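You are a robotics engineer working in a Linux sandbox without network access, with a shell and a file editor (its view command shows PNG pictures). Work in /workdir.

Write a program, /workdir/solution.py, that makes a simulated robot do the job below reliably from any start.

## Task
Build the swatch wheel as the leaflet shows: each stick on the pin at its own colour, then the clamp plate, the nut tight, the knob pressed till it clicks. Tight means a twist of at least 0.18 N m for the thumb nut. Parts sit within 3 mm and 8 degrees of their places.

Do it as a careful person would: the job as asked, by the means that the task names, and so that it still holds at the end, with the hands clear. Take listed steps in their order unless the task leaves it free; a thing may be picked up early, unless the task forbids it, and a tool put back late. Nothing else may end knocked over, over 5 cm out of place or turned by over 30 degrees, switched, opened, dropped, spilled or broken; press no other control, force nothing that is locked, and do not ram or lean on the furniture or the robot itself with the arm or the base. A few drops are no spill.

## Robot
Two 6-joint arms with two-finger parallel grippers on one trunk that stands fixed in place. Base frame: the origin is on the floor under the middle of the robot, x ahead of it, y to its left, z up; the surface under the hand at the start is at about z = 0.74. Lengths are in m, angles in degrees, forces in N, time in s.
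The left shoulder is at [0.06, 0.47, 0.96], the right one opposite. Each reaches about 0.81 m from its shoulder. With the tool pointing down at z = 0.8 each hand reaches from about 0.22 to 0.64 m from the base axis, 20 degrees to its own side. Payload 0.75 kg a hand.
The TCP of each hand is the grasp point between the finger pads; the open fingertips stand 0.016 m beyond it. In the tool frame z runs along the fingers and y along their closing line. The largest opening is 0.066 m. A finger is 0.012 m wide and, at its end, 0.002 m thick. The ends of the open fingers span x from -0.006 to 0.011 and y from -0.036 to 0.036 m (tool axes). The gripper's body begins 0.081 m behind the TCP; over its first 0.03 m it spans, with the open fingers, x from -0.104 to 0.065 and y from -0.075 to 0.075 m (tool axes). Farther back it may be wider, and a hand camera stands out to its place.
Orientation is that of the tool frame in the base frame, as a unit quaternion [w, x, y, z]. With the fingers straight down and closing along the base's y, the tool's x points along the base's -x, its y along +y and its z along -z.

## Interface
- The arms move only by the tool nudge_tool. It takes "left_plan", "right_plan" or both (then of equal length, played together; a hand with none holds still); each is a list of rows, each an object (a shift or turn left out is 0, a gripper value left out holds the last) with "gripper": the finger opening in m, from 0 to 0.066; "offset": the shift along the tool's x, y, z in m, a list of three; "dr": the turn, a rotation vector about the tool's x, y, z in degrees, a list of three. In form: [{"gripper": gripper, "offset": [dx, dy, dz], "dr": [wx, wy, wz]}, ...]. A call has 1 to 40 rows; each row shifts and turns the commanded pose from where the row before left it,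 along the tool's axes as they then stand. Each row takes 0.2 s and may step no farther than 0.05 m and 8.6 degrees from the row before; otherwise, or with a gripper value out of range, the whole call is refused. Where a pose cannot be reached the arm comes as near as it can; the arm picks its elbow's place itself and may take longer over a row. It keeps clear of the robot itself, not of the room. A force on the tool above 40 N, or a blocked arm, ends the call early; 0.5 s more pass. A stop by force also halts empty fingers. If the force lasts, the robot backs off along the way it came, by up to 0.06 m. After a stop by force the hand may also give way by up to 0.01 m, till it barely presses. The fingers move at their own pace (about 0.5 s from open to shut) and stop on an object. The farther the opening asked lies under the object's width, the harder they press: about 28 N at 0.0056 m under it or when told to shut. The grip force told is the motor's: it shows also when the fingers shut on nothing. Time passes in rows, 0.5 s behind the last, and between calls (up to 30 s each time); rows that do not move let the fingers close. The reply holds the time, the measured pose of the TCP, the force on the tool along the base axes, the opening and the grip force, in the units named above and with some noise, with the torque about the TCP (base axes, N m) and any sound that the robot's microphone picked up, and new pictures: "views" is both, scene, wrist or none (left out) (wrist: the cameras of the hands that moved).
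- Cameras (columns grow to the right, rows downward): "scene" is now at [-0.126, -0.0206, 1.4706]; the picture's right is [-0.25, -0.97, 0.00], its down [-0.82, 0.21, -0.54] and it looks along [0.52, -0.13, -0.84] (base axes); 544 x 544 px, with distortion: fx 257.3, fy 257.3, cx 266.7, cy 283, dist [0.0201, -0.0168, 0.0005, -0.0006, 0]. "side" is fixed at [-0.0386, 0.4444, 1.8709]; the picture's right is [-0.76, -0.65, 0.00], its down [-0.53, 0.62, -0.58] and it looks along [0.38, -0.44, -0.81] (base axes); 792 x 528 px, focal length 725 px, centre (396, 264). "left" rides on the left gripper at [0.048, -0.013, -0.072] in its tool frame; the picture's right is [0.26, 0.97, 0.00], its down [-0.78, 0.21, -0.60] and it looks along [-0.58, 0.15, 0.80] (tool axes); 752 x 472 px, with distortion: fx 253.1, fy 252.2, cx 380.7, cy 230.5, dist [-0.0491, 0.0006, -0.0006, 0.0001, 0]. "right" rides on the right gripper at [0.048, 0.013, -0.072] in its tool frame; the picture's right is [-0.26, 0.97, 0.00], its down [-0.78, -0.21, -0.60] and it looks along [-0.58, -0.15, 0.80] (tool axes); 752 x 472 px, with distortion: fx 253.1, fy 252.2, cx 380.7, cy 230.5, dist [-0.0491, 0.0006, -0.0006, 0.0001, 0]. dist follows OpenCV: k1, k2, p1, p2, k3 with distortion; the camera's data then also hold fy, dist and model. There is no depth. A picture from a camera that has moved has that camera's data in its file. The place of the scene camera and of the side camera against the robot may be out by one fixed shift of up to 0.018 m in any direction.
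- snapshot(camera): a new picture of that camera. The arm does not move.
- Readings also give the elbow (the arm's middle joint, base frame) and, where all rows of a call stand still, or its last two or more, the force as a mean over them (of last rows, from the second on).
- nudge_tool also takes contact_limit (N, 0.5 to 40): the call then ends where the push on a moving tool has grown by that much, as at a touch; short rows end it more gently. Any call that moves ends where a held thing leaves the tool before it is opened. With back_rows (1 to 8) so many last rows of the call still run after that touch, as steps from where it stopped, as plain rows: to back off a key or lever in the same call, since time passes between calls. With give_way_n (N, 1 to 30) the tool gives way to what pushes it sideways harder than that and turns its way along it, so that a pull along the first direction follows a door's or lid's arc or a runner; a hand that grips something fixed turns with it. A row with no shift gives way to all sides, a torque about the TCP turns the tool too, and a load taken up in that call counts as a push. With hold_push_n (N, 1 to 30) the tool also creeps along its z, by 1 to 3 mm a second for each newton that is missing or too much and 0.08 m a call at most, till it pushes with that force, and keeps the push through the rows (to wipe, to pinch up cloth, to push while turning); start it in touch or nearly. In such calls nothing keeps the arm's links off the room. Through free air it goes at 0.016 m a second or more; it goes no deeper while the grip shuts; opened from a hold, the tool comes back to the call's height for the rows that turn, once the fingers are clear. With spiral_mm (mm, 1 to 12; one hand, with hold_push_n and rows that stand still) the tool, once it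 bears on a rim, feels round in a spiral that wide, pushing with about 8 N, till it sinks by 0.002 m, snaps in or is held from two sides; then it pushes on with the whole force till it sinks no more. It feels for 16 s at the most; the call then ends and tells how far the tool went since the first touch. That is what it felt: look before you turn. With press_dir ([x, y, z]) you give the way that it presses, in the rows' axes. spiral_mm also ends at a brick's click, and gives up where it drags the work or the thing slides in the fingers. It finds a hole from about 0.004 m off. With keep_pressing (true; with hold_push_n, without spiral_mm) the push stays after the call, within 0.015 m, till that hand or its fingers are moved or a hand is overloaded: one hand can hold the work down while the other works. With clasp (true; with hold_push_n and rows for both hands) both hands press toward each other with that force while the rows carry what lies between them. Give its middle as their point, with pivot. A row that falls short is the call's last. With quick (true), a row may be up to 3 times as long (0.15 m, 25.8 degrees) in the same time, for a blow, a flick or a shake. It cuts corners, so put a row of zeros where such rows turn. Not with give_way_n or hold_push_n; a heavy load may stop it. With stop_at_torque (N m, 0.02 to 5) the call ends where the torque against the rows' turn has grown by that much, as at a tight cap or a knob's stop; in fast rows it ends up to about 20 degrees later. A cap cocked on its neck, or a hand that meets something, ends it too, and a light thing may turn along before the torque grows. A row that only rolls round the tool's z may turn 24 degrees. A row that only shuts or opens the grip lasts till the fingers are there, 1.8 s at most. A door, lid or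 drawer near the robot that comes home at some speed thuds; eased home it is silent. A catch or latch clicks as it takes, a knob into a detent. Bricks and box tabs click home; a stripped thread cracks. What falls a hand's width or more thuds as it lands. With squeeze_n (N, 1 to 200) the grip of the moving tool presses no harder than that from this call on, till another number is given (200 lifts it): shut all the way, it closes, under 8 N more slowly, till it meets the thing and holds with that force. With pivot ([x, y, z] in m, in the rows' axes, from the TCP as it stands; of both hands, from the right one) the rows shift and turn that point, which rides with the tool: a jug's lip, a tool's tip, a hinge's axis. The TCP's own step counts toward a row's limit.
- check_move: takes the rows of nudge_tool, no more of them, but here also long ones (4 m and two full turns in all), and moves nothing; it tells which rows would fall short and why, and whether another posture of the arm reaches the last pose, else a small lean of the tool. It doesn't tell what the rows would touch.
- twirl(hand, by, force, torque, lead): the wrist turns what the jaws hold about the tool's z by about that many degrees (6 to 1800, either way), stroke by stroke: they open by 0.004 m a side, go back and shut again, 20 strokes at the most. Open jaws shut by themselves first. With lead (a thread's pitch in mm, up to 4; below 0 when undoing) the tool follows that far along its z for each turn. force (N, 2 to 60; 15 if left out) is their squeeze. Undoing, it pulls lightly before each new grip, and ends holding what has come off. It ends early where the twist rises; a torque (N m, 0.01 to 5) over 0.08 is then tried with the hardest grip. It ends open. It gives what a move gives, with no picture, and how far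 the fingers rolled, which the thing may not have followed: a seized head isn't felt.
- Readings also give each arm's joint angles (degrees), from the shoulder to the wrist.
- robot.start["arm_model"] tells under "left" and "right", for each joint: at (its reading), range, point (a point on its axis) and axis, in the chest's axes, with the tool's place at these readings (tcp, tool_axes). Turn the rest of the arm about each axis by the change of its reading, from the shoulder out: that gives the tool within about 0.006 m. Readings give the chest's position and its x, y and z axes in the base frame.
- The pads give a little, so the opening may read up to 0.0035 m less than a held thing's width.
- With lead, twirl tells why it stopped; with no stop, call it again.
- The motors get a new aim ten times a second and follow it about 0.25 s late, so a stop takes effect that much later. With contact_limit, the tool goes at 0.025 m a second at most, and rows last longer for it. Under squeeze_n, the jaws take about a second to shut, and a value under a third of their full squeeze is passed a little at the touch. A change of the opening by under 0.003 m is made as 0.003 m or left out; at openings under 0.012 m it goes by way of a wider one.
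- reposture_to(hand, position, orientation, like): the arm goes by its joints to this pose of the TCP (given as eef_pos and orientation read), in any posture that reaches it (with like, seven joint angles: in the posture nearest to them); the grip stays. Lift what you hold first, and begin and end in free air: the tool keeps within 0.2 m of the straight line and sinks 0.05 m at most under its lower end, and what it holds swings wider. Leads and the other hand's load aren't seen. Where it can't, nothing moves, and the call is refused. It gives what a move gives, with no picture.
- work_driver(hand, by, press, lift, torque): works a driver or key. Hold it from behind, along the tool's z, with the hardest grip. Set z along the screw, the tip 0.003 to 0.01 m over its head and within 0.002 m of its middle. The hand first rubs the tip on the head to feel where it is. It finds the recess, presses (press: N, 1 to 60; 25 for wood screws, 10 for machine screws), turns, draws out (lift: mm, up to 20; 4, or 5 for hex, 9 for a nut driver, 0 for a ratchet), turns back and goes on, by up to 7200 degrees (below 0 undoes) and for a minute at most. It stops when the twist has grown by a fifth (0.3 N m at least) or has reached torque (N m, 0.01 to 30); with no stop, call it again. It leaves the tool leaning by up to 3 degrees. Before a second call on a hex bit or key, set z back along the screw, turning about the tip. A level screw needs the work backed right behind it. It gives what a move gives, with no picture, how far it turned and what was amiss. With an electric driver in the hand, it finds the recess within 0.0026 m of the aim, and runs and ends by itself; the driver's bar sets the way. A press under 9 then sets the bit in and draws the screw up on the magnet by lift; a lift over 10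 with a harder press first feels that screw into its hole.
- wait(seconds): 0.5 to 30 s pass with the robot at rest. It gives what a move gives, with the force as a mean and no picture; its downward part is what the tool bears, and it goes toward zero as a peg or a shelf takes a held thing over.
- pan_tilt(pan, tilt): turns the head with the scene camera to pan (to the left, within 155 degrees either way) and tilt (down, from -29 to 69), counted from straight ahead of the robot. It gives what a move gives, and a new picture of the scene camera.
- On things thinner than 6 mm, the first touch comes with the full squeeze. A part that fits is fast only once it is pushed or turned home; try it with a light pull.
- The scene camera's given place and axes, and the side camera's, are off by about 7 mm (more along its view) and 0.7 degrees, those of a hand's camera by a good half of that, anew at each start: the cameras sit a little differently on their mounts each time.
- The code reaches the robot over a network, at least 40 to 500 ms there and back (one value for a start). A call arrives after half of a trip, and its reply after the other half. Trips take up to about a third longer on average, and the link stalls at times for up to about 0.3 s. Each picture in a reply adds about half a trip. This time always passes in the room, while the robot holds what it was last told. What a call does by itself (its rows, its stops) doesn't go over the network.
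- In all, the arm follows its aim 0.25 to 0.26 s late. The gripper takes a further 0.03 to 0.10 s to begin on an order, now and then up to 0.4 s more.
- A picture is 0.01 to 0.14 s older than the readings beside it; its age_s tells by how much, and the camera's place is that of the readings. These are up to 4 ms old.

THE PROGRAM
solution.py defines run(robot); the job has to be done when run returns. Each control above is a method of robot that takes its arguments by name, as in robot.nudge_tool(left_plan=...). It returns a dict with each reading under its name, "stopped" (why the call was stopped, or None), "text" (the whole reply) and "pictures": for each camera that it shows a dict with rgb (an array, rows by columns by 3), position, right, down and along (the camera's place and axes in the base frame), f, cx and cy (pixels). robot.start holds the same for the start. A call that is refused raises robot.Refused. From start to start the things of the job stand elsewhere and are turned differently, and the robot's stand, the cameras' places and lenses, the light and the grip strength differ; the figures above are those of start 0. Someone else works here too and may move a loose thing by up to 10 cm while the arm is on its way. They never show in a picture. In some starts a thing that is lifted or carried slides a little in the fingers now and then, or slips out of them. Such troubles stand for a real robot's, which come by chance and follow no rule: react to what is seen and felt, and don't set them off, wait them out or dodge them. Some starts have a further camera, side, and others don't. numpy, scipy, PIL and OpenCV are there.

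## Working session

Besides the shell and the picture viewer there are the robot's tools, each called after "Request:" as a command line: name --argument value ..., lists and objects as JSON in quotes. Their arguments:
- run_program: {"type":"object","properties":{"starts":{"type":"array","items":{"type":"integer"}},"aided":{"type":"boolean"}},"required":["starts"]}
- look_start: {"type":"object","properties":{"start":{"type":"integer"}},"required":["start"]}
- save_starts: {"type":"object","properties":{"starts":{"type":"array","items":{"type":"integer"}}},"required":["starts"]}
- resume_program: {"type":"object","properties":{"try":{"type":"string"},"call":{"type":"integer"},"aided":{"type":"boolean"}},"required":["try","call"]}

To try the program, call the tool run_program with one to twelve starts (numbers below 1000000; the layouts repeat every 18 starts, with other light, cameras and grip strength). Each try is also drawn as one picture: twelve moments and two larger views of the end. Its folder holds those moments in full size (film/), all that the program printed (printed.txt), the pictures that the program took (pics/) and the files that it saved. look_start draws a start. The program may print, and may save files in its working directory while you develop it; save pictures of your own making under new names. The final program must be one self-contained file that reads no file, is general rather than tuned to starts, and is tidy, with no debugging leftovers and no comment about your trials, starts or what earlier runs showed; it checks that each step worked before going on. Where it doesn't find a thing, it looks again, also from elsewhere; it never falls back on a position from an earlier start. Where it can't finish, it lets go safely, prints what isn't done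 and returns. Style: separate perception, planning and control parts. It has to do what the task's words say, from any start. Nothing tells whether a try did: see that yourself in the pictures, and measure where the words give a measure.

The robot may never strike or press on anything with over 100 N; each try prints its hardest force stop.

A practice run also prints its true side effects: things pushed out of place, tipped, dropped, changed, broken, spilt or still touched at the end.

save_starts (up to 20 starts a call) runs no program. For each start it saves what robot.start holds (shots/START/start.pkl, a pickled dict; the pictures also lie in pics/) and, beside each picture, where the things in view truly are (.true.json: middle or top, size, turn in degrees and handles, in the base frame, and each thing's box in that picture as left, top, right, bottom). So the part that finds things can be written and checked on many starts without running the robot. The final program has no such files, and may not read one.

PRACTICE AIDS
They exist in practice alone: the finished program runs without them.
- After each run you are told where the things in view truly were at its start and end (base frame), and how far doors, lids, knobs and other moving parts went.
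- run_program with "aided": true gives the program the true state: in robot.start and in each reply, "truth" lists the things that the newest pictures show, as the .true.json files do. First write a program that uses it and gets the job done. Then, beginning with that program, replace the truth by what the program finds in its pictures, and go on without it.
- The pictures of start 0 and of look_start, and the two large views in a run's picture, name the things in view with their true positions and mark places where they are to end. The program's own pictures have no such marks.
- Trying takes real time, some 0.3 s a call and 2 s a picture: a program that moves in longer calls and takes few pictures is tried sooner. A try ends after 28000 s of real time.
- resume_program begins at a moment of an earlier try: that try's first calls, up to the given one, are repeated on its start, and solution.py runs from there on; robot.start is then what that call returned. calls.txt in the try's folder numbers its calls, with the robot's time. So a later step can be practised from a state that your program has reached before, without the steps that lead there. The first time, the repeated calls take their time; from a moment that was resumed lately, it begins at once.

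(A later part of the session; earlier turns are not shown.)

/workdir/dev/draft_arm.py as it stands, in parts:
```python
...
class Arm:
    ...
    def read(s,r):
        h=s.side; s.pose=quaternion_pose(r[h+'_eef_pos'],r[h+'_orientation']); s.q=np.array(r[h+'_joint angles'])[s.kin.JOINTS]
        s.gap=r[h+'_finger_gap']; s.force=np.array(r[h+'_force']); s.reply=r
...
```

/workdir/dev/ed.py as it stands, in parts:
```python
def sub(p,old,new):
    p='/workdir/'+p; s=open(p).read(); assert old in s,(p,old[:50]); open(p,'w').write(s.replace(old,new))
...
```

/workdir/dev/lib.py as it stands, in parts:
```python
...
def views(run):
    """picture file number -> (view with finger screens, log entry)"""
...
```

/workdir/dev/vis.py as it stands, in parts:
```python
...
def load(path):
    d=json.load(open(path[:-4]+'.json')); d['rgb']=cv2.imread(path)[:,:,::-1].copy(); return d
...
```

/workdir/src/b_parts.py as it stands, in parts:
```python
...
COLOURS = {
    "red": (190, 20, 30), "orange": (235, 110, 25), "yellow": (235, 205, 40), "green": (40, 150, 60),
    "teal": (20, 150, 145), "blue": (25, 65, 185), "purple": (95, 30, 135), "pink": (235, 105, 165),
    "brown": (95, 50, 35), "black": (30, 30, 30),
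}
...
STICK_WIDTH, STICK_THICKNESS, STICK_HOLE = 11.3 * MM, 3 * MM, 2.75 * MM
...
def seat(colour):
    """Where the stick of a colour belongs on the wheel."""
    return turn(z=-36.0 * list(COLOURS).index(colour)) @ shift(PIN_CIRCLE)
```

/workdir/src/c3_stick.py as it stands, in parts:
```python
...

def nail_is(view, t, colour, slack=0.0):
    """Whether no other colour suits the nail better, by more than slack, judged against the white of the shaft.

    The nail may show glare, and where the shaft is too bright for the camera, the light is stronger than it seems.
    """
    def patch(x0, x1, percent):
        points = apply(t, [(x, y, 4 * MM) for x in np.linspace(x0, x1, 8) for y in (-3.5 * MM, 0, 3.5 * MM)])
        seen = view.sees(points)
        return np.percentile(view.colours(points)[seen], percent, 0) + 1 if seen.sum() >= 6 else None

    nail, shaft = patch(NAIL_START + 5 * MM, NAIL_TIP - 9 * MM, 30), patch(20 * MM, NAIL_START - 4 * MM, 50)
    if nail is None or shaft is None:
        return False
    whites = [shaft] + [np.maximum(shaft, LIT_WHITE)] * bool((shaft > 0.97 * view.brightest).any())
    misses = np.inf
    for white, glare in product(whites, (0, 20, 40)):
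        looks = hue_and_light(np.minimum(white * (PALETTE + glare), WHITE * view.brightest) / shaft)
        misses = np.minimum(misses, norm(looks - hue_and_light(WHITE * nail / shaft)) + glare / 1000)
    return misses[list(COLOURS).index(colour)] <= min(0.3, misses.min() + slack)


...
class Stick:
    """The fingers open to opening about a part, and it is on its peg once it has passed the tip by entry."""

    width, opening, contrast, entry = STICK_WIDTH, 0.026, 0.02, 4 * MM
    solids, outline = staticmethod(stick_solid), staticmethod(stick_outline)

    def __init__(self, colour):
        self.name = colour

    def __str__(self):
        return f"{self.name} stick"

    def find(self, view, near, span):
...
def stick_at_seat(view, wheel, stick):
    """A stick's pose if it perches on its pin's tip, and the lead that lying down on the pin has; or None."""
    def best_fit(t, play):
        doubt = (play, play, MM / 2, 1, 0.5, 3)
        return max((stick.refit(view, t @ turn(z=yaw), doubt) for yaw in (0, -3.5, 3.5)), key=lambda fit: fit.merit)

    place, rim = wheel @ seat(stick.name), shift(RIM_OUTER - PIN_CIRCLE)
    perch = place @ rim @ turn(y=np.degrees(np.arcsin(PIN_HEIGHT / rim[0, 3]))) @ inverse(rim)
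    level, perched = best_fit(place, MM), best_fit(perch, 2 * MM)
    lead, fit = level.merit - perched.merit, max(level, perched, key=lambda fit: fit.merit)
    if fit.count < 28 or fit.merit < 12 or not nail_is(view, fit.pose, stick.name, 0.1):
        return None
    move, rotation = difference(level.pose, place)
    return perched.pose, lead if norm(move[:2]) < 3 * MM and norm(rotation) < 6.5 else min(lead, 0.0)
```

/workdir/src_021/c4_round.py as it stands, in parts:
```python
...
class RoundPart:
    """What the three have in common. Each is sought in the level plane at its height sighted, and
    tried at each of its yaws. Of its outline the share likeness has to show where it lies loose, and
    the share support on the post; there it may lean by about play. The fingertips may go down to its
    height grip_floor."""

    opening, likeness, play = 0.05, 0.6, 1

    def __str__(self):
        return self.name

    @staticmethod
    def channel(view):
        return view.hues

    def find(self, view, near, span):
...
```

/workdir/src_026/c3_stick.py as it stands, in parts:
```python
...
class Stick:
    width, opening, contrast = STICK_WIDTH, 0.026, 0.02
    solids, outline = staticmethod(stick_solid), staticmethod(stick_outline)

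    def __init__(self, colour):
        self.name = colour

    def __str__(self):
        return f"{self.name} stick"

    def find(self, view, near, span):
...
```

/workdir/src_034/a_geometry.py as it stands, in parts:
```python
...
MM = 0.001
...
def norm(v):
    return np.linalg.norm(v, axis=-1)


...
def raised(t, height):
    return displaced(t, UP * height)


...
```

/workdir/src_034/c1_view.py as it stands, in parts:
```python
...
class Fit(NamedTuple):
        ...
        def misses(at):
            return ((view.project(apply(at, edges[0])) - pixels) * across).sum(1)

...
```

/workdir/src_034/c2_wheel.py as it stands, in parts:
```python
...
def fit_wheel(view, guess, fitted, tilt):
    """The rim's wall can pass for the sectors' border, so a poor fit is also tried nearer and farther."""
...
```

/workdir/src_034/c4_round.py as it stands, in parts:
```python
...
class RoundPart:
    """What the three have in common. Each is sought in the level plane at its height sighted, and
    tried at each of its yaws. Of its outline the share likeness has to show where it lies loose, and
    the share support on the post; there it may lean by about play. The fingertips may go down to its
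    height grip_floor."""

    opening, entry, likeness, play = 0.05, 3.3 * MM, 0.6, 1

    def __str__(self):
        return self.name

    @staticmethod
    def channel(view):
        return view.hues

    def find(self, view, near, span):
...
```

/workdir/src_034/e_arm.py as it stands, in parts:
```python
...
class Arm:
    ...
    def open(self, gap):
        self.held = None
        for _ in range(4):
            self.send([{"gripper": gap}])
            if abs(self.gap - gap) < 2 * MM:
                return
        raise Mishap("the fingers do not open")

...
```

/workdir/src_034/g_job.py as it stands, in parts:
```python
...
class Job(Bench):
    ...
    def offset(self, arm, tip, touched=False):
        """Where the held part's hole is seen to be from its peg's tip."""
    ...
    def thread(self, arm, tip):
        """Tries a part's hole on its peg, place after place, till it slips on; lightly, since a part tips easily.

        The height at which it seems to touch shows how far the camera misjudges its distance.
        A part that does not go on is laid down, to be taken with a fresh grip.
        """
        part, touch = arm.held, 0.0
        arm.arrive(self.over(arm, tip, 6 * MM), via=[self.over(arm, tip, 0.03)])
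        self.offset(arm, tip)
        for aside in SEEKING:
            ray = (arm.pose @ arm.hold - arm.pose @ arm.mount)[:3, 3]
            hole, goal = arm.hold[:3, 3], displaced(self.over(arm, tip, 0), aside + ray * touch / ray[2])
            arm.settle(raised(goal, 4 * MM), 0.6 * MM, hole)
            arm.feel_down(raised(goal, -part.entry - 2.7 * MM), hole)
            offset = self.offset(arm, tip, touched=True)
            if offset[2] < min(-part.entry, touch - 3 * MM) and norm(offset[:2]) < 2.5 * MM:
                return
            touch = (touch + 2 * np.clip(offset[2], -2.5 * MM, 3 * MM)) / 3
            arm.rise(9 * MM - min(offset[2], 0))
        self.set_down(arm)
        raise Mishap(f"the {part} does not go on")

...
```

```bash
cd /workdir; f=runs/034_start127/printed.txt; n=$(grep -n "# fit_stick green" $f | head -1 | cut -d: -f1); sed -n "$((n+16)),+62p" $f | cut -c1-135
```

```text
  [176 237] l 4 [512.7 230.9 874. ] e [ 0.2 -2.8 -0.6 -0.1  0.1  0.3] q [  26   35   73    6   70 -150] F [0.5, 0.1, -5.5] g 9.8 30 tw 
  [177 241] l repost [329.7  54.7 875.5] e None q [ 55  32  79   6  68 120] F [8.4, -10.9, -0.6] g 9.8 30 tw -0.01
  [178] picture
    held_pose green False -> [29.1  0.1 11.3] tilt(-1.2 0.2) yaw -179.4
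    find_wheel True -> [306.5  -1.7 782.8] tilt(-0.0 0.0) yaw 177.4 s0.82 n108
# thread left
  [179 244] l 9 [328.2  55.6 809.3] e [ 0.2 -0.1 -0.2  0.1  0.1  0.2] q [ 55  38  82   5  59 123] F [2.6, -2.6, 3.4] g 9.8 30 tw -0.06
  [180] picture
    held_pose green False -> [29.1 -0.3 10.6] tilt(-1.7 0.3) yaw -179.7
    find_wheel True -> [308.9  -0.9 783.1] tilt(0.0 0.0) yaw 177.9 s0.79 n93
    offset left -> [-1.3 -0.8  7.6]
  [181 247] l 7 [329.1  56.9 805.1] e [ 0.1 -0.3 -0.1  0.2 -0.  -0.1] q [ 55  38  82   5  59 123] F [2.9, -2.6, 3.9] g 9.8 30 tw -0.04
  [182 248] l 7 [330.6  56.5 806.8] e [ 0.3 -0.2 -0.1  0.1  0.1  0.1] q [ 55  38  82   5  59 123] F [2.5, -2.9, 3.7] g 9.8 30 tw -0.05
  [183 250] l 7 [329.3  55.9 806.3] e [ 0.1 -0.2 -0.2  0.2  0.2  0.3] q [ 55  38  82   5  59 123] F [2.6, -2.1, 3.4] g 9.8 31 tw -0.03
  [184 252] l 2 [329.3  55.8 804.9] e [ 0.1 -0.1 -0.1  0.1  0.1  0.4] q [ 55  38  82   5  59 122] F [2.5, -1.3, 4.4] g 9.8 30 tw -0.05
  [185 252] l 2 [329.6  55.7 803.8] e [ 0.1 -0.1 -0.   0.2 -0.   0.3] q [ 55  38  82   5  59 123] F [3.0, -1.5, 5.7] g 9.8 30 tw -0.02
  [186 254] l 2 [329.6  56.  801.1] e [ 0.1 -0.2 -0.1  0.2  0.2  0.1] q [ 55  39  82   5  59 123] F [1.5, 0.0, 4.3] g 9.8 30 tw 0.05
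  [187 254] l 2 [329.7  56.3 800.3] e [ 0.2 -0.  -0.2  0.2  0.1 -0.1] q [ 55  39  82   5  58 123] F [-1.8, 4.1, 4.3] g 9.8 30 tw 0.01
  [188 256] l 2 [329.7  56.3 798.4] e [ 0.1 -0.1 -0.   0.4 -0.1 -0.2] q [ 55  39  82   5  58 123] F [0.1, 2.8, 4.3] g 9.8 30 tw 0.01
  [189 256] l 2 [329.8  56.2 797.9] e [ 0.1  0.   0.   0.4 -0.3 -0.3] q [ 55  39  82   5  58 123] F [0.5, 1.0, 6.2] g 9.8 30 tw -0.03
  [190] picture
    held_pose green True -> [29.4 -0.3 10.5] tilt(-2.1 0.4) yaw -179.8
    find_wheel True -> [309.5  -1.3 782.8] tilt(0.1 -0.0) yaw 178.2 s0.73 n86
    offset left -> [-0.2 -0.  -3.8]
  [191 258] l 3 [329.7  57.  810.5] e [ 0.1 -2.6 -0.8 -0.1  0.1 -0.1] q [ 55  38  82   4  60 123] F [-1.2, 0.9, -5.8] g 9.8 30 tw -0.02
  [192 260] l 6 [331.2  56.6 804.3] e [ 0.3 -0.4  0.2 -0.  -0.2  0.5] q [ 55  39  81   5  60 123] F [2.4, -2.2, 3.3] g 9.8 30 tw -0.04
  [193 262] l 7 [330.   56.7 803.8] e [ 0.2 -0.3  0.1  0.2 -0.   0. ] q [ 55  39  81   4  60 123] F [2.4, -2.2, 2.9] g 9.8 30 tw -0.04
  [194 263] l 2 [329.9  56.5 802.3] e [ 0.2 -0.3  0.1  0.1 -0.1  0.1] q [ 55  39  81   5  59 123] F [2.2, -1.8, 3.6] g 9.8 30 tw -0.04
  [195 264] l 2 [330.1  56.  801.3] e [ 0.2 -0.3  0.2  0.2 -0.1 -0. ] q [ 55  39  81   4  59 123] F [2.0, -2.7, 3.5] g 9.8 30 tw -0.03
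  [196 265] l 2 [330.3  56.1 799.2] e [ 0.2 -0.4  0.3  0.1 -0.3  0.1] q [ 55  39  81   5  59 123] F [1.5, -1.9, 4.2] g 9.8 30 tw -0.05
  [197 266] l 2 [330.2  56.  797.9] e [ 0.2 -0.3  0.2  0.2 -0.1 -0.2] q [ 55  39  82   4  59 123] F [1.4, -1.0, 4.6] g 9.8 30 tw -0.06
  [198 267] l 2 [330.3  55.9 797.5] e [ 0.2 -0.1  0.1  0.2 -0.2 -0.1] q [ 55  39  82   4  59 123] F [3.0, -1.8, 5.6] g 9.8 30 tw -0.03
  [199] picture
    held_pose green True -> [29.4 -0.3 10.3] tilt(-2.6 0.5) yaw -179.9
    find_wheel True -> [309.4  -0.7 782.7] tilt(0.0 -0.0) yaw 178.2 s0.72 n83
    offset left -> [ 0.6 -0.9 -4. ]
  [200 269] l 3 [330.1  56.1 808.5] e [ 0.1 -3.  -0.3 -0.1 -0.2 -0.1] q [ 56  38  81   4  61 124] F [-1.0, 1.7, -6.0] g 9.8 30 tw 0.00
  [201 271] l 6 [330.   56.1 803.6] e [ 0.2 -0.5  0.5 -0.1 -0.3  0.3] q [ 56  39  81   4  60 123] F [3.2, -2.8, 2.5] g 9.8 30 tw -0.08
  [202 273] l 7 [329.8  57.2 803.3] e [ 0.2 -0.3  0.   0.1  0.1  0.3] q [ 56  39  81   4  60 123] F [3.2, -2.3, 4.3] g 9.8 30 tw -0.07
  [203 274] l 2 [329.3  56.9 800.9] e [ 0.1 -0.4  0.   0.1  0.2  0.3] q [ 56  39  81   4  60 123] F [2.5, -1.9, 3.7] g 9.8 30 tw -0.01
  [204 275] l 2 [329.3  56.8 800.2] e [ 0.1 -0.3  0.1  0.2  0.1 -0. ] q [ 56  39  81   4  59 124] F [2.2, -3.5, 3.7] g 9.8 30 tw -0.01
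  [205 276] l 2 [329.6  56.7 798.6] e [ 0.1 -0.3  0.2  0.2  0.  -0. ] q [ 56  39  81   4  59 124] F [2.5, -2.3, 4.2] g 9.8 30 tw -0.01
  [206 277] l 2 [329.6  57.1 797.6] e [ 0.1 -0.2  0.1  0.2 -0.1 -0. ] q [ 56  39  82   4  59 124] F [-2.1, 5.3, 5.2] g 9.8 30 tw 0.01
  [207 278] l 2 [329.4  57.1 796.9] e [ 0.1 -0.   0.1  0.2 -0.2 -0. ] q [ 56  39  82   4  59 124] F [-0.8, 3.7, 7.0] g 9.8 30 tw -0.03
  [208] picture
    held_pose green True -> [29.4 -0.3  9.7] tilt(-4.1 0.6) yaw -179.8
    find_wheel True -> [309.1  -0.6 782.7] tilt(0.1 -0.0) yaw 178.2 s0.68 n80
    offset left -> [-0.1  0.3 -4.3]
  [209 280] l 3 [330.1  56.9 807.9] e [ 0.1 -3.1 -0.2 -0.1 -0.2  0.2] q [ 56  39  81   4  61 124] F [-0.7, 1.9, -5.3] g 9.8 30 tw 0.02
  [210 282] l 7 [330.7  58.  804.3] e [ 0.3 -0.4  0.4  0.1 -0.3  0.2] q [ 56  39  80   3  62 125] F [3.8, -2.6, 4.4] g 9.8 31 tw -0.10
  [211 284] l 7 [329.6  57.7 804. ] e [ 0.1 -0.3  0.2  0.3 -0.1 -0.2] q [ 56  39  80   3  61 125] F [2.5, -2.2, 3.5] g 9.8 30 tw -0.10
  [212 284] l 2 [328.8  56.8 801.6] e [ 0.  -0.4  0.2  0.2 -0.  -0.2] q [ 56  39  80   3  61 125] F [1.4, -2.8, 4.8] g 9.8 30 tw -0.08
  [213 286] l 2 [328.8  56.8 799.7] e [ 0.  -0.4  0.2  0.2 -0.  -0.2] q [ 56  40  80   3  61 125] F [2.3, -2.5, 3.5] g 9.8 30 tw -0.02
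  [214 286] l 2 [328.8  56.7 798.2] e [ 0.  -0.4  0.3  0.2 -0.1 -0.2] q [ 56  40  80   3  61 125] F [2.8, -3.3, 3.9] g 9.8 30 tw -0.02
  [215 288] l 2 [329.   56.5 797. ] e [ 0.  -0.4  0.4  0.2 -0.2 -0.2] q [ 56  40  80   3  61 125] F [2.3, -2.4, 4.6] g 9.8 30 tw -0.03
  [216 288] l 2 [329.1  56.4 797. ] e [ 0.1 -0.2  0.4  0.1 -0.3 -0.1] q [ 56  40  80   3  60 125] F [0.9, -0.3, 6.3] g 9.8 30 tw -0.05
  [217] picture
    held_pose green True -> [29.4 -0.2  9.6] tilt(-4.3 0.7) yaw -179.7
    find_wheel True -> [308.5  -0.6 782.1] tilt(0.1 -0.0) yaw 178.2 s0.69 n81
    offset left -> [ 0.4 -0.2 -4.1]
  [218 290] l 3 [329.2  56.5 808.6] e [ 0.1 -2.7 -0.8 -0.2  0.3  0.1] q [ 56  39  80   3  62 125] F [-0.8, 1.7, -5.0] g 9.8 30 tw -0.00
  [219 292] l 6 [328.2  56.9 802.8] e [ 0.2 -0.4  0.2  0.1  0.   0.3] q [ 56  39  80   3  62 125] F [2.8, -2.7, 3.1] g 9.8 30 tw -0.02
  [220 293] l 2 [328.3  56.8 800.9] e [ 0.2 -0.3  0.1  0.3  0.2 -0.2] q [ 56  40  80   3  61 125] F [0.0, 2.2, 2.6] g 9.8 30 tw 0.11
```

```bash
cd /workdir; cat dev/y2.py; ls runs/034_start127/pics | head -12; python3 - <<'P'
import pickle
L=pickle.load(open('/workdir/runs/034_start127/log.pkl','rb'))
for e in L:
    if e['name']=='snapshot' and e['held']=='green':
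        T=e['r']['truth']; w=[t for t in T if 'wheel' in t['name']]
        s=[t for t in T if t['name']=='swatch stick' and t['centre'][2]>0.7865]
        print(e['n'],w and (w[0]['centre'],w[0]['yaw']),[(t['centre'],t['yaw'],t['tilt'],t['foot_top_z']) for t in s])
P
```

```text
exec(open('/workdir/dev/lib.py').read())
V=views('runs/032_start96'); ims=[]
st=Stick('green'); ks=list(V.src)
for k in ks[:2]:
    v=V[k]; e=v.e; hold=held_pose(v,st,e['pose'],e['hold']); hold=e['hold'] if hold is None else hold; t=e['pose']@hold
    f=fit_wheel(v.behind(*st.solids(t)),e['wheel'],e['fitted'],3); w=f.pose; print(show(w),f[1:])
    items=[(apply(t,st.outline(apply(inverse(t),v.eye))[0]),(255,0,0)),(apply(w,wheel_outline(apply(inverse(w),v.eye))[0]),(0,255,255))]
    ims+= [draw(v,items,(150,0,600,330),2)]
    print([ (x['name'],x['centre'],x['yaw'],x['tilt']) for x in e['r']['truth'] if x['centre'][0]<0.4])
save('v/y2.png',ims,2)
000_left.json
000_left.png
000_right.json
000_right.png
000_scene.json
000_scene.png
000_side.json
000_side.png
003_right.json
003_right.png
008_left.json
008_left.png
175 ([0.31, 0.001, 0.784], 86.0) [([0.503, 0.228, 0.787], -176.0, 0, [0.784, 0.791])]
178 ([0.31, 0.001, 0.784], 86.0) [([0.337, 0.064, 0.864], 66.0, 1, [0.86, 0.868])]
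180 ([0.31, 0.001, 0.784], 86.0) [([0.334, 0.064, 0.799], 68.0, 2, [0.794, 0.803])]
190 ([0.31, 0.001, 0.784], 86.0) [([0.336, 0.065, 0.787], 68.0, 1, [0.783, 0.791])]
199 ([0.31, 0.001, 0.784], 86.0) [([0.336, 0.065, 0.787], 68.0, 1, [0.783, 0.791])]
208 ([0.31, 0.001, 0.784], 86.0) []
217 ([0.31, 0.001, 0.784], 86.0) [([0.336, 0.066, 0.787], 68.0, 1, [0.783, 0.791])]
223 ([0.31, 0.001, 0.784], 86.0) [([0.336, 0.066, 0.79], 68.0, 1, [0.786, 0.794])]
233 ([0.31, 0.001, 0.784], 86.0) [([0.336, 0.065, 0.787], 68.0, 1, [0.783, 0.79])]
244 ([0.31, 0.001, 0.784], 86.0) []
257 ([0.31, 0.001, 0.784], 86.0) [([0.336, 0.065, 0.787], 69.0, 1, [0.783, 0.79])]
270 ([0.31, 0.001, 0.784], 86.0) []
283 ([0.31, 0.001, 0.784], 86.0) [([0.336, 0.065, 0.787], 68.0, 1, [0.783, 0.79])]
292 ([0.31, 0.001, 0.784], 86.0) [([0.337, 0.063, 0.794], 68.0, 1, [0.79, 0.797])]
307 ([0.31, 0.001, 0.784], 86.0) [([0.336, 0.065, 0.787], 68.0, 1, [0.783, 0.79])]
```

```bash
cd /workdir; cat > dev/y7.py <<'P'
import re,glob,sys,numpy as np,collections,pickle
C="red orange yellow green teal blue purple pink brown black".split()
def vec(s): return np.array([float(x) for x in re.search(r'-> \[([^\]]*)\]',s)[1].split()])
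R=[]
for f in sorted(sum([glob.glob(f'runs/{p}_*/printed.txt') for p in sys.argv[1:]],[])):
    L={e['n']:e for e in pickle.load(open(f.replace('printed.txt','log.pkl'),'rb'))}
    on=False
    for l in open(f):
        if l.startswith('# thread'): on=True; k=-1
        elif l.startswith('#'): on=False
        if m:=re.match(r'\s+\[(\d+)\] picture',l): n=int(m[1])
        if 'held_pose' in l and 'None' not in l: h=vec(l); p=float(re.search(r'tilt\((\S+)',l)[1])
        if 'find_wheel' in l and 'None' not in l: w=vec(l)
        if on and ' offset' in l and L[n]['held'] in C:
            k+=1; e=L[n]; t=e['pose']@e['hold']; c=(t@[0.037,0,0.003,1])[:3]
            S=[s for s in e['r'].get('truth',[]) if s['name']=='swatch stick' and np.linalg.norm((s['centre']-c)[:2])<0.02]
            if S: s=S[0]; R.append(dict(run=f.split('/')[1],n=n,k=k,col=e['held'],side=e['side'],z=vec(l)[2],true=s['centre'][2]*1e3-786-7.5,tilt=s['tilt'],foot=s['foot_top_z'][0]*1e3-790.5,top=s['foot_top_z'][1]*1e3-796.5,p=p,hz=h[2],wz=w[2],est=np.degrees(np.arcsin((e['pose'][:3,:3]@[-np.cos(np.radians(p)),0,-np.sin(np.radians(p))])[2]))))
pickle.dump(R,open('/tmp/y7.pkl','wb'))
T=[r for r in R if r['k']>0]
for lo in range(-9,4):
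    s=[r for r in T if lo<=r['z']<lo+1]
    print(lo,len(s),sorted(collections.Counter(round(r['true'],1) for r in s).items()))
B=collections.defaultdict(list)
for r in R:
    if r['k']==0: B[r['run'][4:]+r['side'][0]].append(r['z']+37*np.sin(np.radians(r['est']))-r['true'])
for k,v in B.items(): print(k,np.round(v,1))
P
python3 dev/y7.py 034; python3 dev/y7.py 027 028 | head -13
```

```text
-9 3 [(-7.5, 2), (-6.5, 1)]
-8 15 [(-7.5, 12), (-6.5, 3)]
-7 56 [(-7.5, 46), (-6.5, 10)]
-6 32 [(-7.5, 24), (-6.5, 8)]
-5 22 [(-7.5, 11), (-6.5, 11)]
-4 22 [(-7.5, 6), (-6.5, 10), (-5.5, 2), (-3.5, 2), (-2.5, 2)]
-3 13 [(-6.5, 4), (-3.5, 2), (-2.5, 5), (-1.5, 2)]
-2 8 [(-3.5, 2), (-2.5, 5), (-1.5, 1)]
-1 9 [(-6.5, 1), (-3.5, 1), (-2.5, 1), (-1.5, 5), (-0.5, 1)]
0 14 [(-3.5, 2), (-2.5, 2), (-1.5, 4), (-0.5, 4), (0.5, 2)]
1 5 [(-2.5, 2), (-1.5, 2), (-0.5, 1)]
2 8 [(-4.5, 1), (-3.5, 1), (-2.5, 1), (-0.5, 3), (0.5, 2)]
3 6 [(-5.5, 1), (-1.5, 1), (-0.5, 2), (0.5, 2)]
start120r [0.6 0.3 0.4 0.4 0.4]
start120l [ 1.6  0.   1.6  0.7 -0.1]
start121r [-0.8  0.4  0.7  0.3  0.4]
start121l [ 0.6  2.1  1.4 -1.2  0.8]
start122r [2.3 2.  2.9 1.3 1.5]
start122l [ 1.   1.9  0.9 -0.   0.8]
start123r [ 1.5  0.9  1.3 -0.7  1. ]
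start123l [ 1.2  0.9  1.5 -0.4  1.1]
start124r [0.5 0.8 1.  1.4 0.9]
start124l [-0.8  0.6  2.1  1.4  0.3  1.3]
start125r [ 1.3 -0.2  1.6 -0.8  1.8]
start125l [ 1.1 -1.   1.5  0.5 -0.2]
start127r [-0.   0.4  0.3  0.2  0.2]
start127l [1.2 1.7 0.9 1.  3. ]
start128r [ 0.4  0.5  0.4 -0.2  0.6]
start128l [2.7 0.9 1.  0.6 0.5]
start129r [4.2 1.3 2.6 1.  2. ]
start129l [ 0.7 -0.   0.7  1.1  1. ]
start90r [ 0.9 -0.3  1.5  1.2  1.2]
start90l [ 1.   1.4  0.4 -0.1  1.7]
start96r [2.8 2.2 2.1 2.1 1.1]
start96l [0.1 0.8 0.2 1.2 2.2]
start97r [0.2 1.6 1.7 0.3 0.1]
start97l [-0.7  2.5  1.1  1.   1.3]
-9 0 []
-8 9 [(-7.5, 9)]
-7 62 [(-7.5, 40), (-6.5, 18), (-5.5, 4)]
-6 112 [(-7.5, 44), (-6.5, 47), (-5.5, 20), (-4.5, 1)]
-5 34 [(-7.5, 10), (-6.5, 14), (-5.5, 4), (-4.5, 2), (-3.5, 4)]
-4 22 [(-7.5, 9), (-6.5, 6), (-5.5, 2), (-4.5, 1), (-3.5, 1), (-2.5, 2), (-1.5, 1)]
-3 16 [(-6.5, 2), (-5.5, 2), (-3.5, 5), (-2.5, 6), (-1.5, 1)]
-2 14 [(-6.5, 3), (-5.5, 2), (-4.5, 2), (-3.5, 2), (-2.5, 2), (-1.5, 3)]
-1 12 [(-6.5, 3), (-5.5, 2), (-4.5, 1), (-3.5, 1), (-2.5, 3), (-1.5, 2)]
0 6 [(-6.5, 2), (-4.5, 2), (-1.5, 2)]
1 1 [(-1.5, 1)]
2 3 [(-6.5, 1), (-2.5, 1), (-1.5, 1)]
3 0 []
```

```bash
cd /workdir; python3 dev/y7.py 034 >/dev/null; python3 - <<'P'
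import pickle,numpy as np
R=pickle.load(open('/tmp/y7.pkl','rb'))
for r in sorted([r for r in R if r['k']>0 and r['z']>-4.3],key=lambda r:r['z']):
    print(r['run'][9:],r['col'][:3],r['n'],'z %.1f'%r['z'],'c %.1f'%r['true'],'t',r['tilt'],'e %.0f'%r['est'],'hole %.1f'%(r['true']+37*np.sin(np.radians(r['tilt']))),end=' | ' if r['n']%2 else '\n')
P
```

```text
129 bro 455 z -4.2 c -6.5 t 2 e -0 hole -5.2 | 122 red 70 z -4.1 c -6.5 t 1 e -0 hole -5.9
127 gre 217 z -4.1 c -6.5 t 1 e -0 hole -5.9 | 129 red 157 z -4.1 c -7.5 t 0 e 0 hole -7.5 | 96 tea 211 z -4.1 c -6.5 t 1 e -1 hole -5.9 | 127 gre 199 z -4.0 c -6.5 t 1 e -1 hole -5.9 | 128 ora 123 z -4.0 c -7.5 t 0 e -1 hole -7.5 | 122 tea 231 z -3.9 c -6.5 t 1 e -1 hole -5.9 | 122 pin 364 z -3.9 c -3.5 t 2 e 1 hole -2.2
97 gre 200 z -3.9 c -6.5 t 1 e -1 hole -5.9
122 tea 211 z -3.8 c -7.5 t 1 e -1 hole -6.9 | 122 tea 223 z -3.8 c -6.5 t 1 e -1 hole -5.9 | 124 ora 124 z -3.8 c -3.5 t 2 e -0 hole -2.2
127 gre 190 z -3.8 c -6.5 t 1 e -0 hole -5.9
127 bla 578 z -3.8 c -6.5 t 1 e -1 hole -5.9
124 ora 116 z -3.7 c -2.5 t 1 e 0 hole -1.9
129 red 137 z -3.7 c -6.5 t 1 e 1 hole -5.9 | 127 bla 563 z -3.6 c -6.5 t 1 e 0 hole -5.9 | 127 bla 571 z -3.6 c -6.5 t 1 e -0 hole -5.9 | 127 bla 600 z -3.5 c -7.5 t 1 e -2 hole -6.9
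97 gre 182 z -3.5 c -5.5 t 2 e 0 hole -4.2
97 gre 189 z -3.5 c -5.5 t 2 e -0 hole -4.2 | 127 gre 244 z -3.4 c -7.5 t 2 e -3 hole -6.2
97 gre 173 z -3.3 c -6.5 t 2 e -1 hole -5.2 | 121 pin 325 z -3.2 c -2.5 t 4 e -1 hole 0.1 | 122 tea 241 z -3.2 c -7.5 t 2 e -2 hole -6.2 | 124 blu 297 z -3.2 c -7.5 t 1 e -2 hole -6.9 | 97 bro 410 z -3.0 c -3.5 t 1 e -0 hole -2.9
121 pur 283 z -2.8 c -2.5 t 1 e 1 hole -1.9 | 124 blu 374 z -2.8 c -6.5 t 2 e 1 hole -5.2
125 yel 156 z -2.8 c -2.5 t 4 e 0 hole 0.1
124 blu 342 z -2.7 c -6.5 t 2 e 0 hole -5.2
128 yel 181 z -2.7 c -2.5 t 2 e -0 hole -1.2 | 129 red 115 z -2.7 c -6.5 t 1 e -0 hole -5.9 | 121 yel 136 z -2.5 c -2.5 t 2 e -0 hole -1.2
123 yel 187 z -2.2 c -3.5 t 3 e -0 hole -1.6 | 124 ora 108 z -2.2 c -1.5 t 2 e -0 hole -0.2
129 red 95 z -2.2 c -6.5 t 1 e -1 hole -5.9 | 96 blu 243 z -2.2 c -2.5 t 1 e 0 hole -1.9 | 125 pur 310 z -2.1 c -1.5 t 1 e 0 hole -0.9
128 pin 363 z -2.0 c -2.5 t 2 e 0 hole -1.2 | 96 ora 100 z -2.0 c -2.5 t 2 e -0 hole -1.2
123 yel 177 z -1.9 c -2.5 t 2 e -0 hole -1.2 | 90 gre 201 z -1.8 c -3.5 t 2 e -0 hole -2.2 | 127 gre 223 z -1.7 c -3.5 t 1 e -0 hole -2.9 | 121 tea 208 z -1.5 c -2.5 t 1 e -0 hole -1.9
129 blu 328 z -1.1 c -2.5 t 2 e -0 hole -1.2
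90 blu 283 z -1.1 c -1.5 t 0 e -0 hole -1.5 | 125 bla 418 z -0.9 c -1.5 t 1 e -0 hole -0.9
127 tea 365 z -0.9 c -1.5 t 1 e 0 hole -0.9 | 128 red 82 z -0.7 c -1.5 t 1 e -0 hole -0.9
128 bla 444 z -0.7 c -2.5 t 1 e -1 hole -1.9
122 tea 202 z -0.6 c -3.5 t 1 e -1 hole -2.9
121 bla 408 z -0.5 c -1.5 t 0 e -0 hole -1.5
127 tea 357 z -0.5 c -1.5 t 1 e -0 hole -0.9 | 123 gre 231 z -0.3 c -0.5 t 1 e 0 hole 0.1 | 129 red 105 z -0.1 c -6.5 t 3 e -5 hole -4.6 | 121 bla 399 z -0.0 c -1.5 t 0 e -0 hole -1.5 | 121 bla 414 z 0.0 c -1.5 t 0 e 0 hole -1.5
97 pin 362 z 0.0 c -1.5 t 2 e -1 hole -0.2
123 bla 448 z 0.2 c -1.5 t 1 e 0 hole -0.9
127 tea 345 z 0.2 c -0.5 t 1 e 0 hole 0.1 | 120 tea 233 z 0.3 c -0.5 t 1 e -0 hole 0.1 | 129 pur 372 z 0.3 c -2.5 t 1 e -2 hole -1.9
129 bla 488 z 0.3 c -3.5 t 3 e -4 hole -1.6
127 tea 338 z 0.4 c -0.5 t 1 e -0 hole 0.1
125 tea 225 z 0.6 c -2.5 t 3 e -3 hole -0.6 | 127 tea 373 z 0.6 c -0.5 t 1 e -0 hole 0.1 | 128 bla 462 z 0.7 c 0.5 t 2 e -0 hole 1.8
128 bla 455 z 0.8 c 0.5 t 1 e -0 hole 1.1 | 124 blu 273 z 0.9 c -3.5 t 2 e -3 hole -2.2 | 127 bla 620 z 1.2 c -1.5 t 3 e 0 hole 0.4
97 yel 127 z 1.3 c -2.5 t 3 e -3 hole -0.6 | 124 blu 263 z 1.6 c -1.5 t 1 e -2 hole -0.9 | 97 gre 204 z 1.6 c -0.5 t 2 e 1 hole 0.8
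127 bla 629 z 1.7 c -2.5 t 4 e -3 hole 0.1 | 122 tea 249 z 2.1 c -2.5 t 3 e -3 hole -0.6 | 127 bla 550 z 2.1 c -0.5 t 2 e 0 hole 0.8
124 blu 282 z 2.2 c 0.5 t 1 e 1 hole 1.1
127 gre 292 z 2.3 c 0.5 t 1 e -0 hole 1.1
128 ora 133 z 2.3 c -3.5 t 4 e -5 hole -0.9 | 124 blu 304 z 2.7 c -0.5 t 0 e -1 hole -0.5
124 blu 315 z 2.7 c -4.5 t 3 e -4 hole -2.6 | 124 blu 322 z 2.8 c -0.5 t 2 e 1 hole 0.8
129 red 144 z 3.0 c -1.5 t 1 e -2 hole -0.9
124 blu 328 z 3.1 c -0.5 t 2 e 0 hole 0.8
129 red 125 z 3.1 c -5.5 t 7 e -7 hole -1.0 | 124 blu 353 z 3.7 c -0.5 t 1 e 0 hole 0.1 | 124 blu 363 z 3.8 c 0.5 t 2 e 1 hole 1.8 | 124 blu 379 z 3.8 c 0.5 t 2 e 1 hole 1.8 | 
```

```bash
cd /workdir; cat > /tmp/e3.py <<'P'
exec(open('/workdir/dev/ed.py').read())
sub('src/g_job.py','part, touch = arm.held, 0.0','part, touch, passed = arm.held, 0.5 * MM, -3.2 * MM')
sub('src/g_job.py','raised(goal, -part.entry - 2.7 * MM)','raised(goal, -6.5 * MM)')
sub('src/g_job.py','''            if offset[2] < min(-part.entry, touch - 3 * MM) and norm(offset[:2]) < 2.5 * MM:
                return
            touch = (touch + 2 * np.clip(offset[2], -2.5 * MM, 3 * MM)) / 3
''','''            if offset[2] < passed and norm(offset[:2]) < 2.5 * MM:
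                return
            height = np.clip(offset[2], -1.5 * MM, 3 * MM)
            touch, passed = (touch + 2 * height) / 3, max(passed, height - 5 * MM)
''')
sub('src/c3_stick.py','''    """The fingers open to opening about a part, and it is on its peg once it has passed the tip by entry."""

    width, opening, contrast, entry = STICK_WIDTH, 0.026, 0.02, 4 * MM
''','''    width, opening, contrast = STICK_WIDTH, 0.026, 0.02
''')
sub('src/c4_round.py','''    opening, entry, likeness, play = 0.05, 3.3 * MM, 0.6, 1
''','''    opening, likeness, play = 0.05, 0.6, 1
''')
P
python3 /tmp/e3.py; for s in 96 129 123; do echo == $s; grep -B9 -A14 "Trying again" runs/034_start$s/printed.txt | cut -c1-150; done
```

```text
== 96
    find blue [485. 180. 750.] -> [523.7 284.7 749.7] tilt(-1.2 0.5) yaw -164.6 s0.95 n72
    find pink [485. 180. 750.] -> [561.2 148.1 753.3] tilt(-0.2 -0.4) yaw -164.1 s0.95 n72
    find black [485. 180. 750.] -> [541.6 215.9 753.6] tilt(0.0 -0.0) yaw -164.3 s0.86 n65
# move_wheel
  [20 38] l repost [352.1 459.8 899.8] e None q [  6  -3 126  -7  58   9] F [8.5, -2.0, -1.1] g 66.1 0 tw 0.02
  [21 41] r repost [556.5 -49.  873.8] e None q [ 33  53  49  31  58 -61] F [-14.9, -10.3, 0.3] g 66.1 0 tw 0.04
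  [22 42] r 2 [568.3 -38.6 848.7] e [ 0.1 -0.6 -0.7 -0.1 -0.1  0.3] q [ 33  59  41  31  59 -60] F [-17.3, -10.9, 0.9] g 50.0 0 tw 0.01
  [23] picture
    find_wheel True -> [576.6 -39.9 784.2] tilt(1.6 -0.5) yaw 156.8 s0.94 n209
Trying again: a place is out of reach
# recover
  [24 44] r 1 [568.5 -38.6 848.8] e [ 0.1 -0.5 -0.9 -0.1  0.1  0.3] q [ 33  59  41  31  59 -60] F [1.4, 1.4, 2.3] g 58.1 0 tw 0.03
  [25 45] r 4 [567.2 -39.7 873.8] e [ 0.1 -2.7 -1.3 -0.2  0.3  0.5] q [ 33  58  39  30  62 -57] F [-1.5, 0.1, -5.1] g 58.1 0 tw -0.01
# move_wheel
  [26 47] r 4 [577.7 -38.4 856.9] e [-0.1 -0.2 -1.5  0.2  0.2  0. ] q [ 31  61  38  36  60 -62] F [-15.5, -8.3, 2.7] g 50.0 0 tw 0.02
  [27] picture
    find_wheel True -> [579.1 -40.4 785.6] tilt(-0.3 -0.2) yaw 156.8 s0.94 n191
  [28 49] r 3 [577.5 -38.2 851.7] e [-0.2 -0.3 -0.7  0.3  0.1  0.1] q [ 31  61  39  37  59 -63] F [-4.7, -2.1, 2.1] g 30.1 0 tw 0.02
  [29 51] r 5 [579.1 -39.3 813.2] e [-0.  -0.6  0.   0.3 -0.4 -0.2] q [ 31  64  39  38  56 -66] F [0.0, -0.3, 2.1] g 30.1 0 tw 0.01
  [30 52] r 1 [579.3 -38.9 812.9] e [ 0.  -0.7  0.1 -0.  -0.4  0. ] q [ 31  65  39  39  56 -67] F [-16.1, -8.1, 3.0] g 5.3 33 tw -0.00
  [31 58] r 25 [314.   -3.7 803.3] e [ 0.7 -3.6  0.2  2.6 -0.3 -2.1] q [ 55  33 104  66  19 -85] F [8.7, 6.6, -6.2] g 4.9 33 tw 0.07
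  [32 59] r 2 [307.9  -0.4 803.3] e [ 0.3 -3.3 -0.3  1.7 -0.3 -1.3] q [ 56  33 104  66  19 -85] F [4.4, 2.8, -5.4] g 4.9 33 tw -0.01
  [33 60] r 1 [309.3   4.1 815.6] e [ 0.3 -2.2 -0.3 -0.3 -0.3  0.7] q [ 56  32 104  68  19 -87] F [4.9, 5.7, -5.4] g 29.7 0 tw 0.04
  [34 62] r 6 [309.6   3.3 863.1] e [ 0.1 -2.1 -1.1 -0.7  0.5  0.8] q [ 56  26 104  53  22 -71] F [-0.6, 0.3, -5.4] g 29.7 0 tw 0.01
== 129
  [696 1112] r 1 [313.   -0.6 873.6] e [ 0.1 -1.5 -0.5 -0.1  0.2  1.6] q [59 40 65  7 76 26] F [2.8, 4.3, -4.3] g 66.0 0 tw 0.00
  [697] picture
    find_wheel True -> [309.5  -3.9 783.7] tilt(0.1 0.0) yaw -61.3 s0.77 n159
    height_on_post thumb nut -> 0.02561922560986052
# fit_knob
# take right gem knob
  [698 1115] r repost [ 535.7 -432.2  876.1] e None q [ 1 30 82  7 69 -5] F [12.7, 0.3, -0.9] g 66.0 0 tw 0.01
  [699 1117] r 8 [ 535.1 -433.   803.9] e [ 0.1 -0.3 -0.1  0.3 -0.1  0. ] q [ 1 36 86  7 59 -6] F [-2.8, -0.8, 2.2] g 66.0 0 tw 0.10
  [700] picture
Trying again: the gem knob is not where it was
# recover
  [701 1119] r 1 [ 535.  -433.   803.9] e [ 0.1 -0.3 -0.1  0.3 -0.1  0. ] q [ 1 36 86  7 59 -6] F [-2.9, -1.6, 1.9] g 66.0 0 tw 0.04
  [702 1120] r 4 [ 534.8 -433.5  834.6] e [ 0.1 -2.4 -1.  -0.2  0.4  0.3] q [ 1 33 86  7 63 -5] F [1.2, 0.0, -6.5] g 66.0 0 tw 0.01
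# fit_knob
  [703 1122] r 3 [ 534.5 -433.7  874.8] e [ 0.2 -2.6 -0.7 -0.2  0.   0.3] q [ 1 30 83  7 69 -5] F [0.2, 0.1, -5.6] g 66.0 0 tw -0.00
  [704 1123] r repost [ 542.  -433.   889.1] e None q [ 1 30 79  7 72 -4] F [-12.4, -0.1, -0.6] g 66.0 0 tw 0.02
  [705] picture
  [706 1125] r repost [ 507.8 -501.1  891.7] e None q [-7 23 90  7 68 -5] F [11.6, -1.8, -0.7] g 66.0 0 tw 0.01
  [707] picture
    find gem knob [ 500. -500.  746.] -> [ 454.2 -418.7  745.1] tilt(0.3 0.3) yaw 36.9 s0.78 n25
# take right gem knob
  [708 1127] r repost [ 456.5 -419.1  878.8] e None q [  3  16 104   8  61  -6] F [9.9, -0.3, -1.4] g 66.0 0 tw 0.04
  [709 1129] r 8 [ 455.7 -418.9  810.6] e [ 0.3 -0.2  0.  -0.1 -0.1  0.4] q [  3  23 108   9  50  -8] F [1.6, 0.0, 4.1] g 66.0 0 tw 0.07
  [710] picture
== 123
  [35 55] r 4 [566.7 -23.3 868.7] e [-0.2 -3.2  0.2  0.4 -0.4 -0.1] q [ 34  54  50  38  48 -61] F [18.1, 11.6, -2.4] g 50.0 0 tw 0.04
  [36 56] r repost [606.2 -45.2 870.8] e None q [39 54 47 -4 42  2] F [5.8, 3.1, -3.6] g 50.0 0 tw -0.04
  [37 58] r 3 [617.7 -36.1 844.3] e [ 0.1 -0.3 -1.1 -0.1  0.1 -0. ] q [39 61 39 -5 44  2] F [-16.7, -13.8, 1.3] g 50.0 0 tw -0.02
  [38] picture
    find_wheel True -> [621.3 -40.1 776.6] tilt(-0.4 0.2) yaw 67.3 s0.96 n213
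  [39 59] r 2 [621.9 -38.4 843.6] e [-0.2 -0.4 -1.1  0.1  0.3 -0.2] q [39 61 38 -7 44  4] F [-16.4, -13.6, 1.5] g 29.9 0 tw 0.00
  [40 61] r 5 [622.4 -38.7 804.7] e [-0.1 -0.4 -0.2 -0.2 -0.2  0. ] q [39 65 39 -7 39  5] F [-0.3, -0.4, 3.4] g 29.9 0 tw -0.07
  [41 62] r 1 [621.9 -38.6 803.9] e [-0.1 -0.5 -0.2 -0.3 -0.3  0.2] q [39 65 39 -7 39  5] F [-5.9, -4.2, 4.9] g 4.9 32 tw 0.01
  [42 66] r 28 [478.5 -20.5 800.7] e [0. 0. 0. 0. 0. 0.] q [ 51  45  81 -33  22  39] F [-2.9, -3.1, -0.9] g 0.0 25 tw 0.02 stopped in row 14 (right ha
Trying again: stopped in row 14 (right hand): the held thing left the tool; the commanded pose is now the measured one
# recover
  [43 67] r 5 [480.3 -17.2 842.2] e [-0.1 -1.7 -0.3  0.1  0.1 -0.3] q [ 51  40  80 -28  25  35] F [0.6, -0.6, -6.4] g 0.0 26 tw 0.02
# locate_wheel
  [44 69] r 4 [481.8 -15.2 886.6] e [-0.  -1.6 -0.6  0.3  0.4 -0.3] q [ 51  36  79 -25  29  31] F [0.0, 0.2, -6.1] g 0.0 25 tw 0.04
  [45 70] r repost [465.6 -45.1 905.1] e None q [48 42 57 -4 68  1] F [-11.7, -12.6, -1.7] g 0.0 26 tw -0.00
  [46] picture
    find_wheel False -> [541.2 -41.2 778.8] tilt(-0.2 0.1) yaw 51.1 s0.98 n278
# move_wheel
  [47 72] r repost [529.3 -47.9 874.9] e None q [ 37  51  47  16  64 -48] F [-13.5, -10.2, 0.2] g 0.0 26 tw -0.01
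  [48 73] r 3 [540.4 -39.5 850.4] e [ 0.1 -0.4 -1.   0.1  0.  -0.1] q [ 38  57  40  16  65 -47] F [-14.3, -11.7, 1.0] g 49.6 0 tw -0.01
  [49] picture
    find_wheel True -> [535.9 -39.9 774.5] tilt(0.3 0.2) yaw 51.6 s0.91 n212
  [50 75] r 3 [538.1 -37.3 842.4] e [ 0.1 -0.7  0.3  0.5 -0.2 -0.1] q [ 38  58  41  16  64 -48] F [3.6, 1.7, 4.2] g 29.8 0 tw 0.01
  [51 76] r 4 [537.4 -38.1 802.6] e [ 0.2 -0.3 -0.4  0.5  0.1 -0. ] q [ 38  60  44  17  59 -50] F [1.9, 1.0, 3.1] g 29.8 0 tw 0.04
```

```bash
cd /workdir; cat > dev/y8.py <<'P'
exec(open('/workdir/dev/lib.py').read())
import collections,inspect
src=open('/workdir/src/c3_stick.py').read(); a=src.index('def nail_is'); b=src.index('    return misses[list'); exec(src[a:b].replace('nail_is','nail_m').replace('return False','return None')+'    return misses,nail,shaft')
R=collections.defaultdict(list); CL=list(COLOURS)
for run in sorted(glob.glob('runs/034_*')):
    V=views(run); L={e['n']:e for e in pickle.load(open(run+'/log.pkl','rb'))}
    for k,(f,e) in list(V.src.items()):
        if e['held'] or e['n']+1 not in L or L[e['n']+1]['side']!=e['side'] or np.ndim(e['gain'])==0: continue
        nx=L[e['n']+1]; S=pickle.loads(nx['state']); S0=pickle.loads(e['state']); v=V[k]; del V[k]
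        items=[(c,t,'loose') for c,t in S['lying'].items() if c in COLOURS and (c not in S0['lying'] or not np.allclose(S0['lying'][c],t))]
        if not np.allclose(nx['wheel'],e['wheel']) and nx['fitted']:
            w=fit_wheel(v,nx['wheel'],nx['fitted'],3).pose; items+=[(c,w@seat(c),'seat') for c in nx['fitted'] if c in COLOURS]
        for c,t,kind in items:
            r=nail_m(v,t,c)
            if r is None: continue
            m=r[0].copy(); own=m[CL.index(c)]; m[CL.index(c)]=9; R[c,kind].append((own,m.min()-own,CL[m.argmin()],run[9:],k,r[1].round(),r[2].round()))
for key in sorted(R):
    r=R[key]; o=np.array([x[0] for x in r]); g=np.array([x[1] for x in r])
    print(key,len(r),'own',np.percentile(o,[50,95,100]).round(2),'margin',np.percentile(g,[50,5,0]).round(2),'bad',((o>.3)|(g<0)).sum(),min(r,key=lambda x:x[1])[2:])
P
OMP_NUM_THREADS=1 python3 dev/y8.py | sed 's/array//g; s/, dtype=float32//g'
```

```text
('black', 'loose') 24 own [0.06 0.07 0.07] margin [0.27 0.24 0.24] bad 0 ('brown', 'start129', 24, ([14., 12., 10.]), ([192., 194., 195.]))
('black', 'seat') 101 own [0.05 0.08 0.09] margin [0.27 0.21 0.18] bad 0 ('brown', 'start129', 698, ([29., 25., 20.]), ([206., 210., 216.]))
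('blue', 'loose') 25 own [0.05 0.1  0.11] margin [0.46 0.42 0.39] bad 0 ('teal', 'start124', 448, ([ 15.,  39., 113.]), ([192., 191., 185.]))
('blue', 'seat') 97 own [0.06 0.12 0.17] margin [0.43 0.37 0.31] bad 0 ('teal', 'start128', 678, ([12., 33., 95.]), ([192., 193., 192.]))
('brown', 'loose') 26 own [0.03 0.05 0.05] margin [0.29 0.25 0.24] bad 0 ('black', 'start121', 17, ([64., 35., 22.]), ([177., 172., 167.]))
('brown', 'seat') 80 own [0.04 0.07 0.08] margin [0.29 0.23 0.2 ] bad 0 ('orange', 'start97', 619, ([114.,  70.,  48.]), ([152., 158., 161.]))
('green', 'loose') 24 own [0.05 0.08 0.1 ] margin [0.45 0.41 0.37] bad 0 ('black', 'start129', 24, ([ 30., 100.,  33.]), ([182., 182., 179.]))
('green', 'seat') 99 own [0.07 0.13 0.27] margin [0.44 0.31 0.02] bad 0 ('black', 'start125', 636, ([121., 173., 127.]), ([187., 186., 184.]))
('orange', 'loose') 26 own [0.08 0.1  0.11] margin [0.27 0.21 0.16] bad 0 ('yellow', 'start124', 24, ([191., 113.,  35.]), ([195., 196., 192.]))
('orange', 'seat') 126 own [0.08 0.12 0.14] margin [0.27 0.17 0.12] bad 0 ('yellow', 'start97', 712, ([151., 120.,  46.]), ([151., 158., 161.]))
('pink', 'loose') 25 own [0.08 0.11 0.12] margin [0.24 0.2  0.2 ] bad 0 ('purple', 'start124', 531, ([162.,  86., 119.]), ([151., 145., 133.]))
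('pink', 'seat') 101 own [0.09 0.15 0.22] margin [0.2  0.11 0.08] bad 0 ('brown', 'start124', 635, ([184., 130., 162.]), ([183., 183., 180.]))
('purple', 'loose') 25 own [0.02 0.04 0.05] margin [0.41 0.29 0.24] bad 0 ('pink', 'start97', 351, ([ 90.,  34., 119.]), ([151., 158., 160.]))
('purple', 'seat') 125 own [0.04 0.13 0.21] margin [0.37 0.21 0.12] bad 0 ('black', 'start97', 517, ([32., 10., 38.]), ([148., 146., 140.]))
('red', 'loose') 26 own [0.07 0.08 0.08] margin [0.43 0.41 0.39] bad 0 ('brown', 'start97', 60, ([144.,  26.,  29.]), ([151., 158., 161.]))
('red', 'seat') 114 own [0.08 0.14 0.22] margin [0.4  0.28 0.13] bad 0 ('brown', 'start90', 134, ([80.,  5.,  5.]), ([200., 198., 194.]))
('teal', 'loose') 27 own [0.07 0.08 0.08] margin [0.42 0.4  0.37] bad 0 ('blue', 'start97', 269, ([ 32., 123., 123.]), ([151., 158., 160.]))
('teal', 'seat') 100 own [0.06 0.13 0.17] margin [0.42 0.3  0.26] bad 0 ('green', 'start127', 471, ([24., 97., 93.]), ([189., 186., 181.]))
('yellow', 'loose') 25 own [0.07 0.1  0.1 ] margin [0.25 0.14 0.14] bad 0 ('orange', 'start124', 174, ([171., 159.,  46.]), ([173., 173., 170.]))
('yellow', 'seat') 116 own [0.09 0.11 0.19] margin [0.22 0.12 0.09] bad 0 ('orange', 'start97', 305, ([151., 145.,  46.]), ([152., 158., 158.]))
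```

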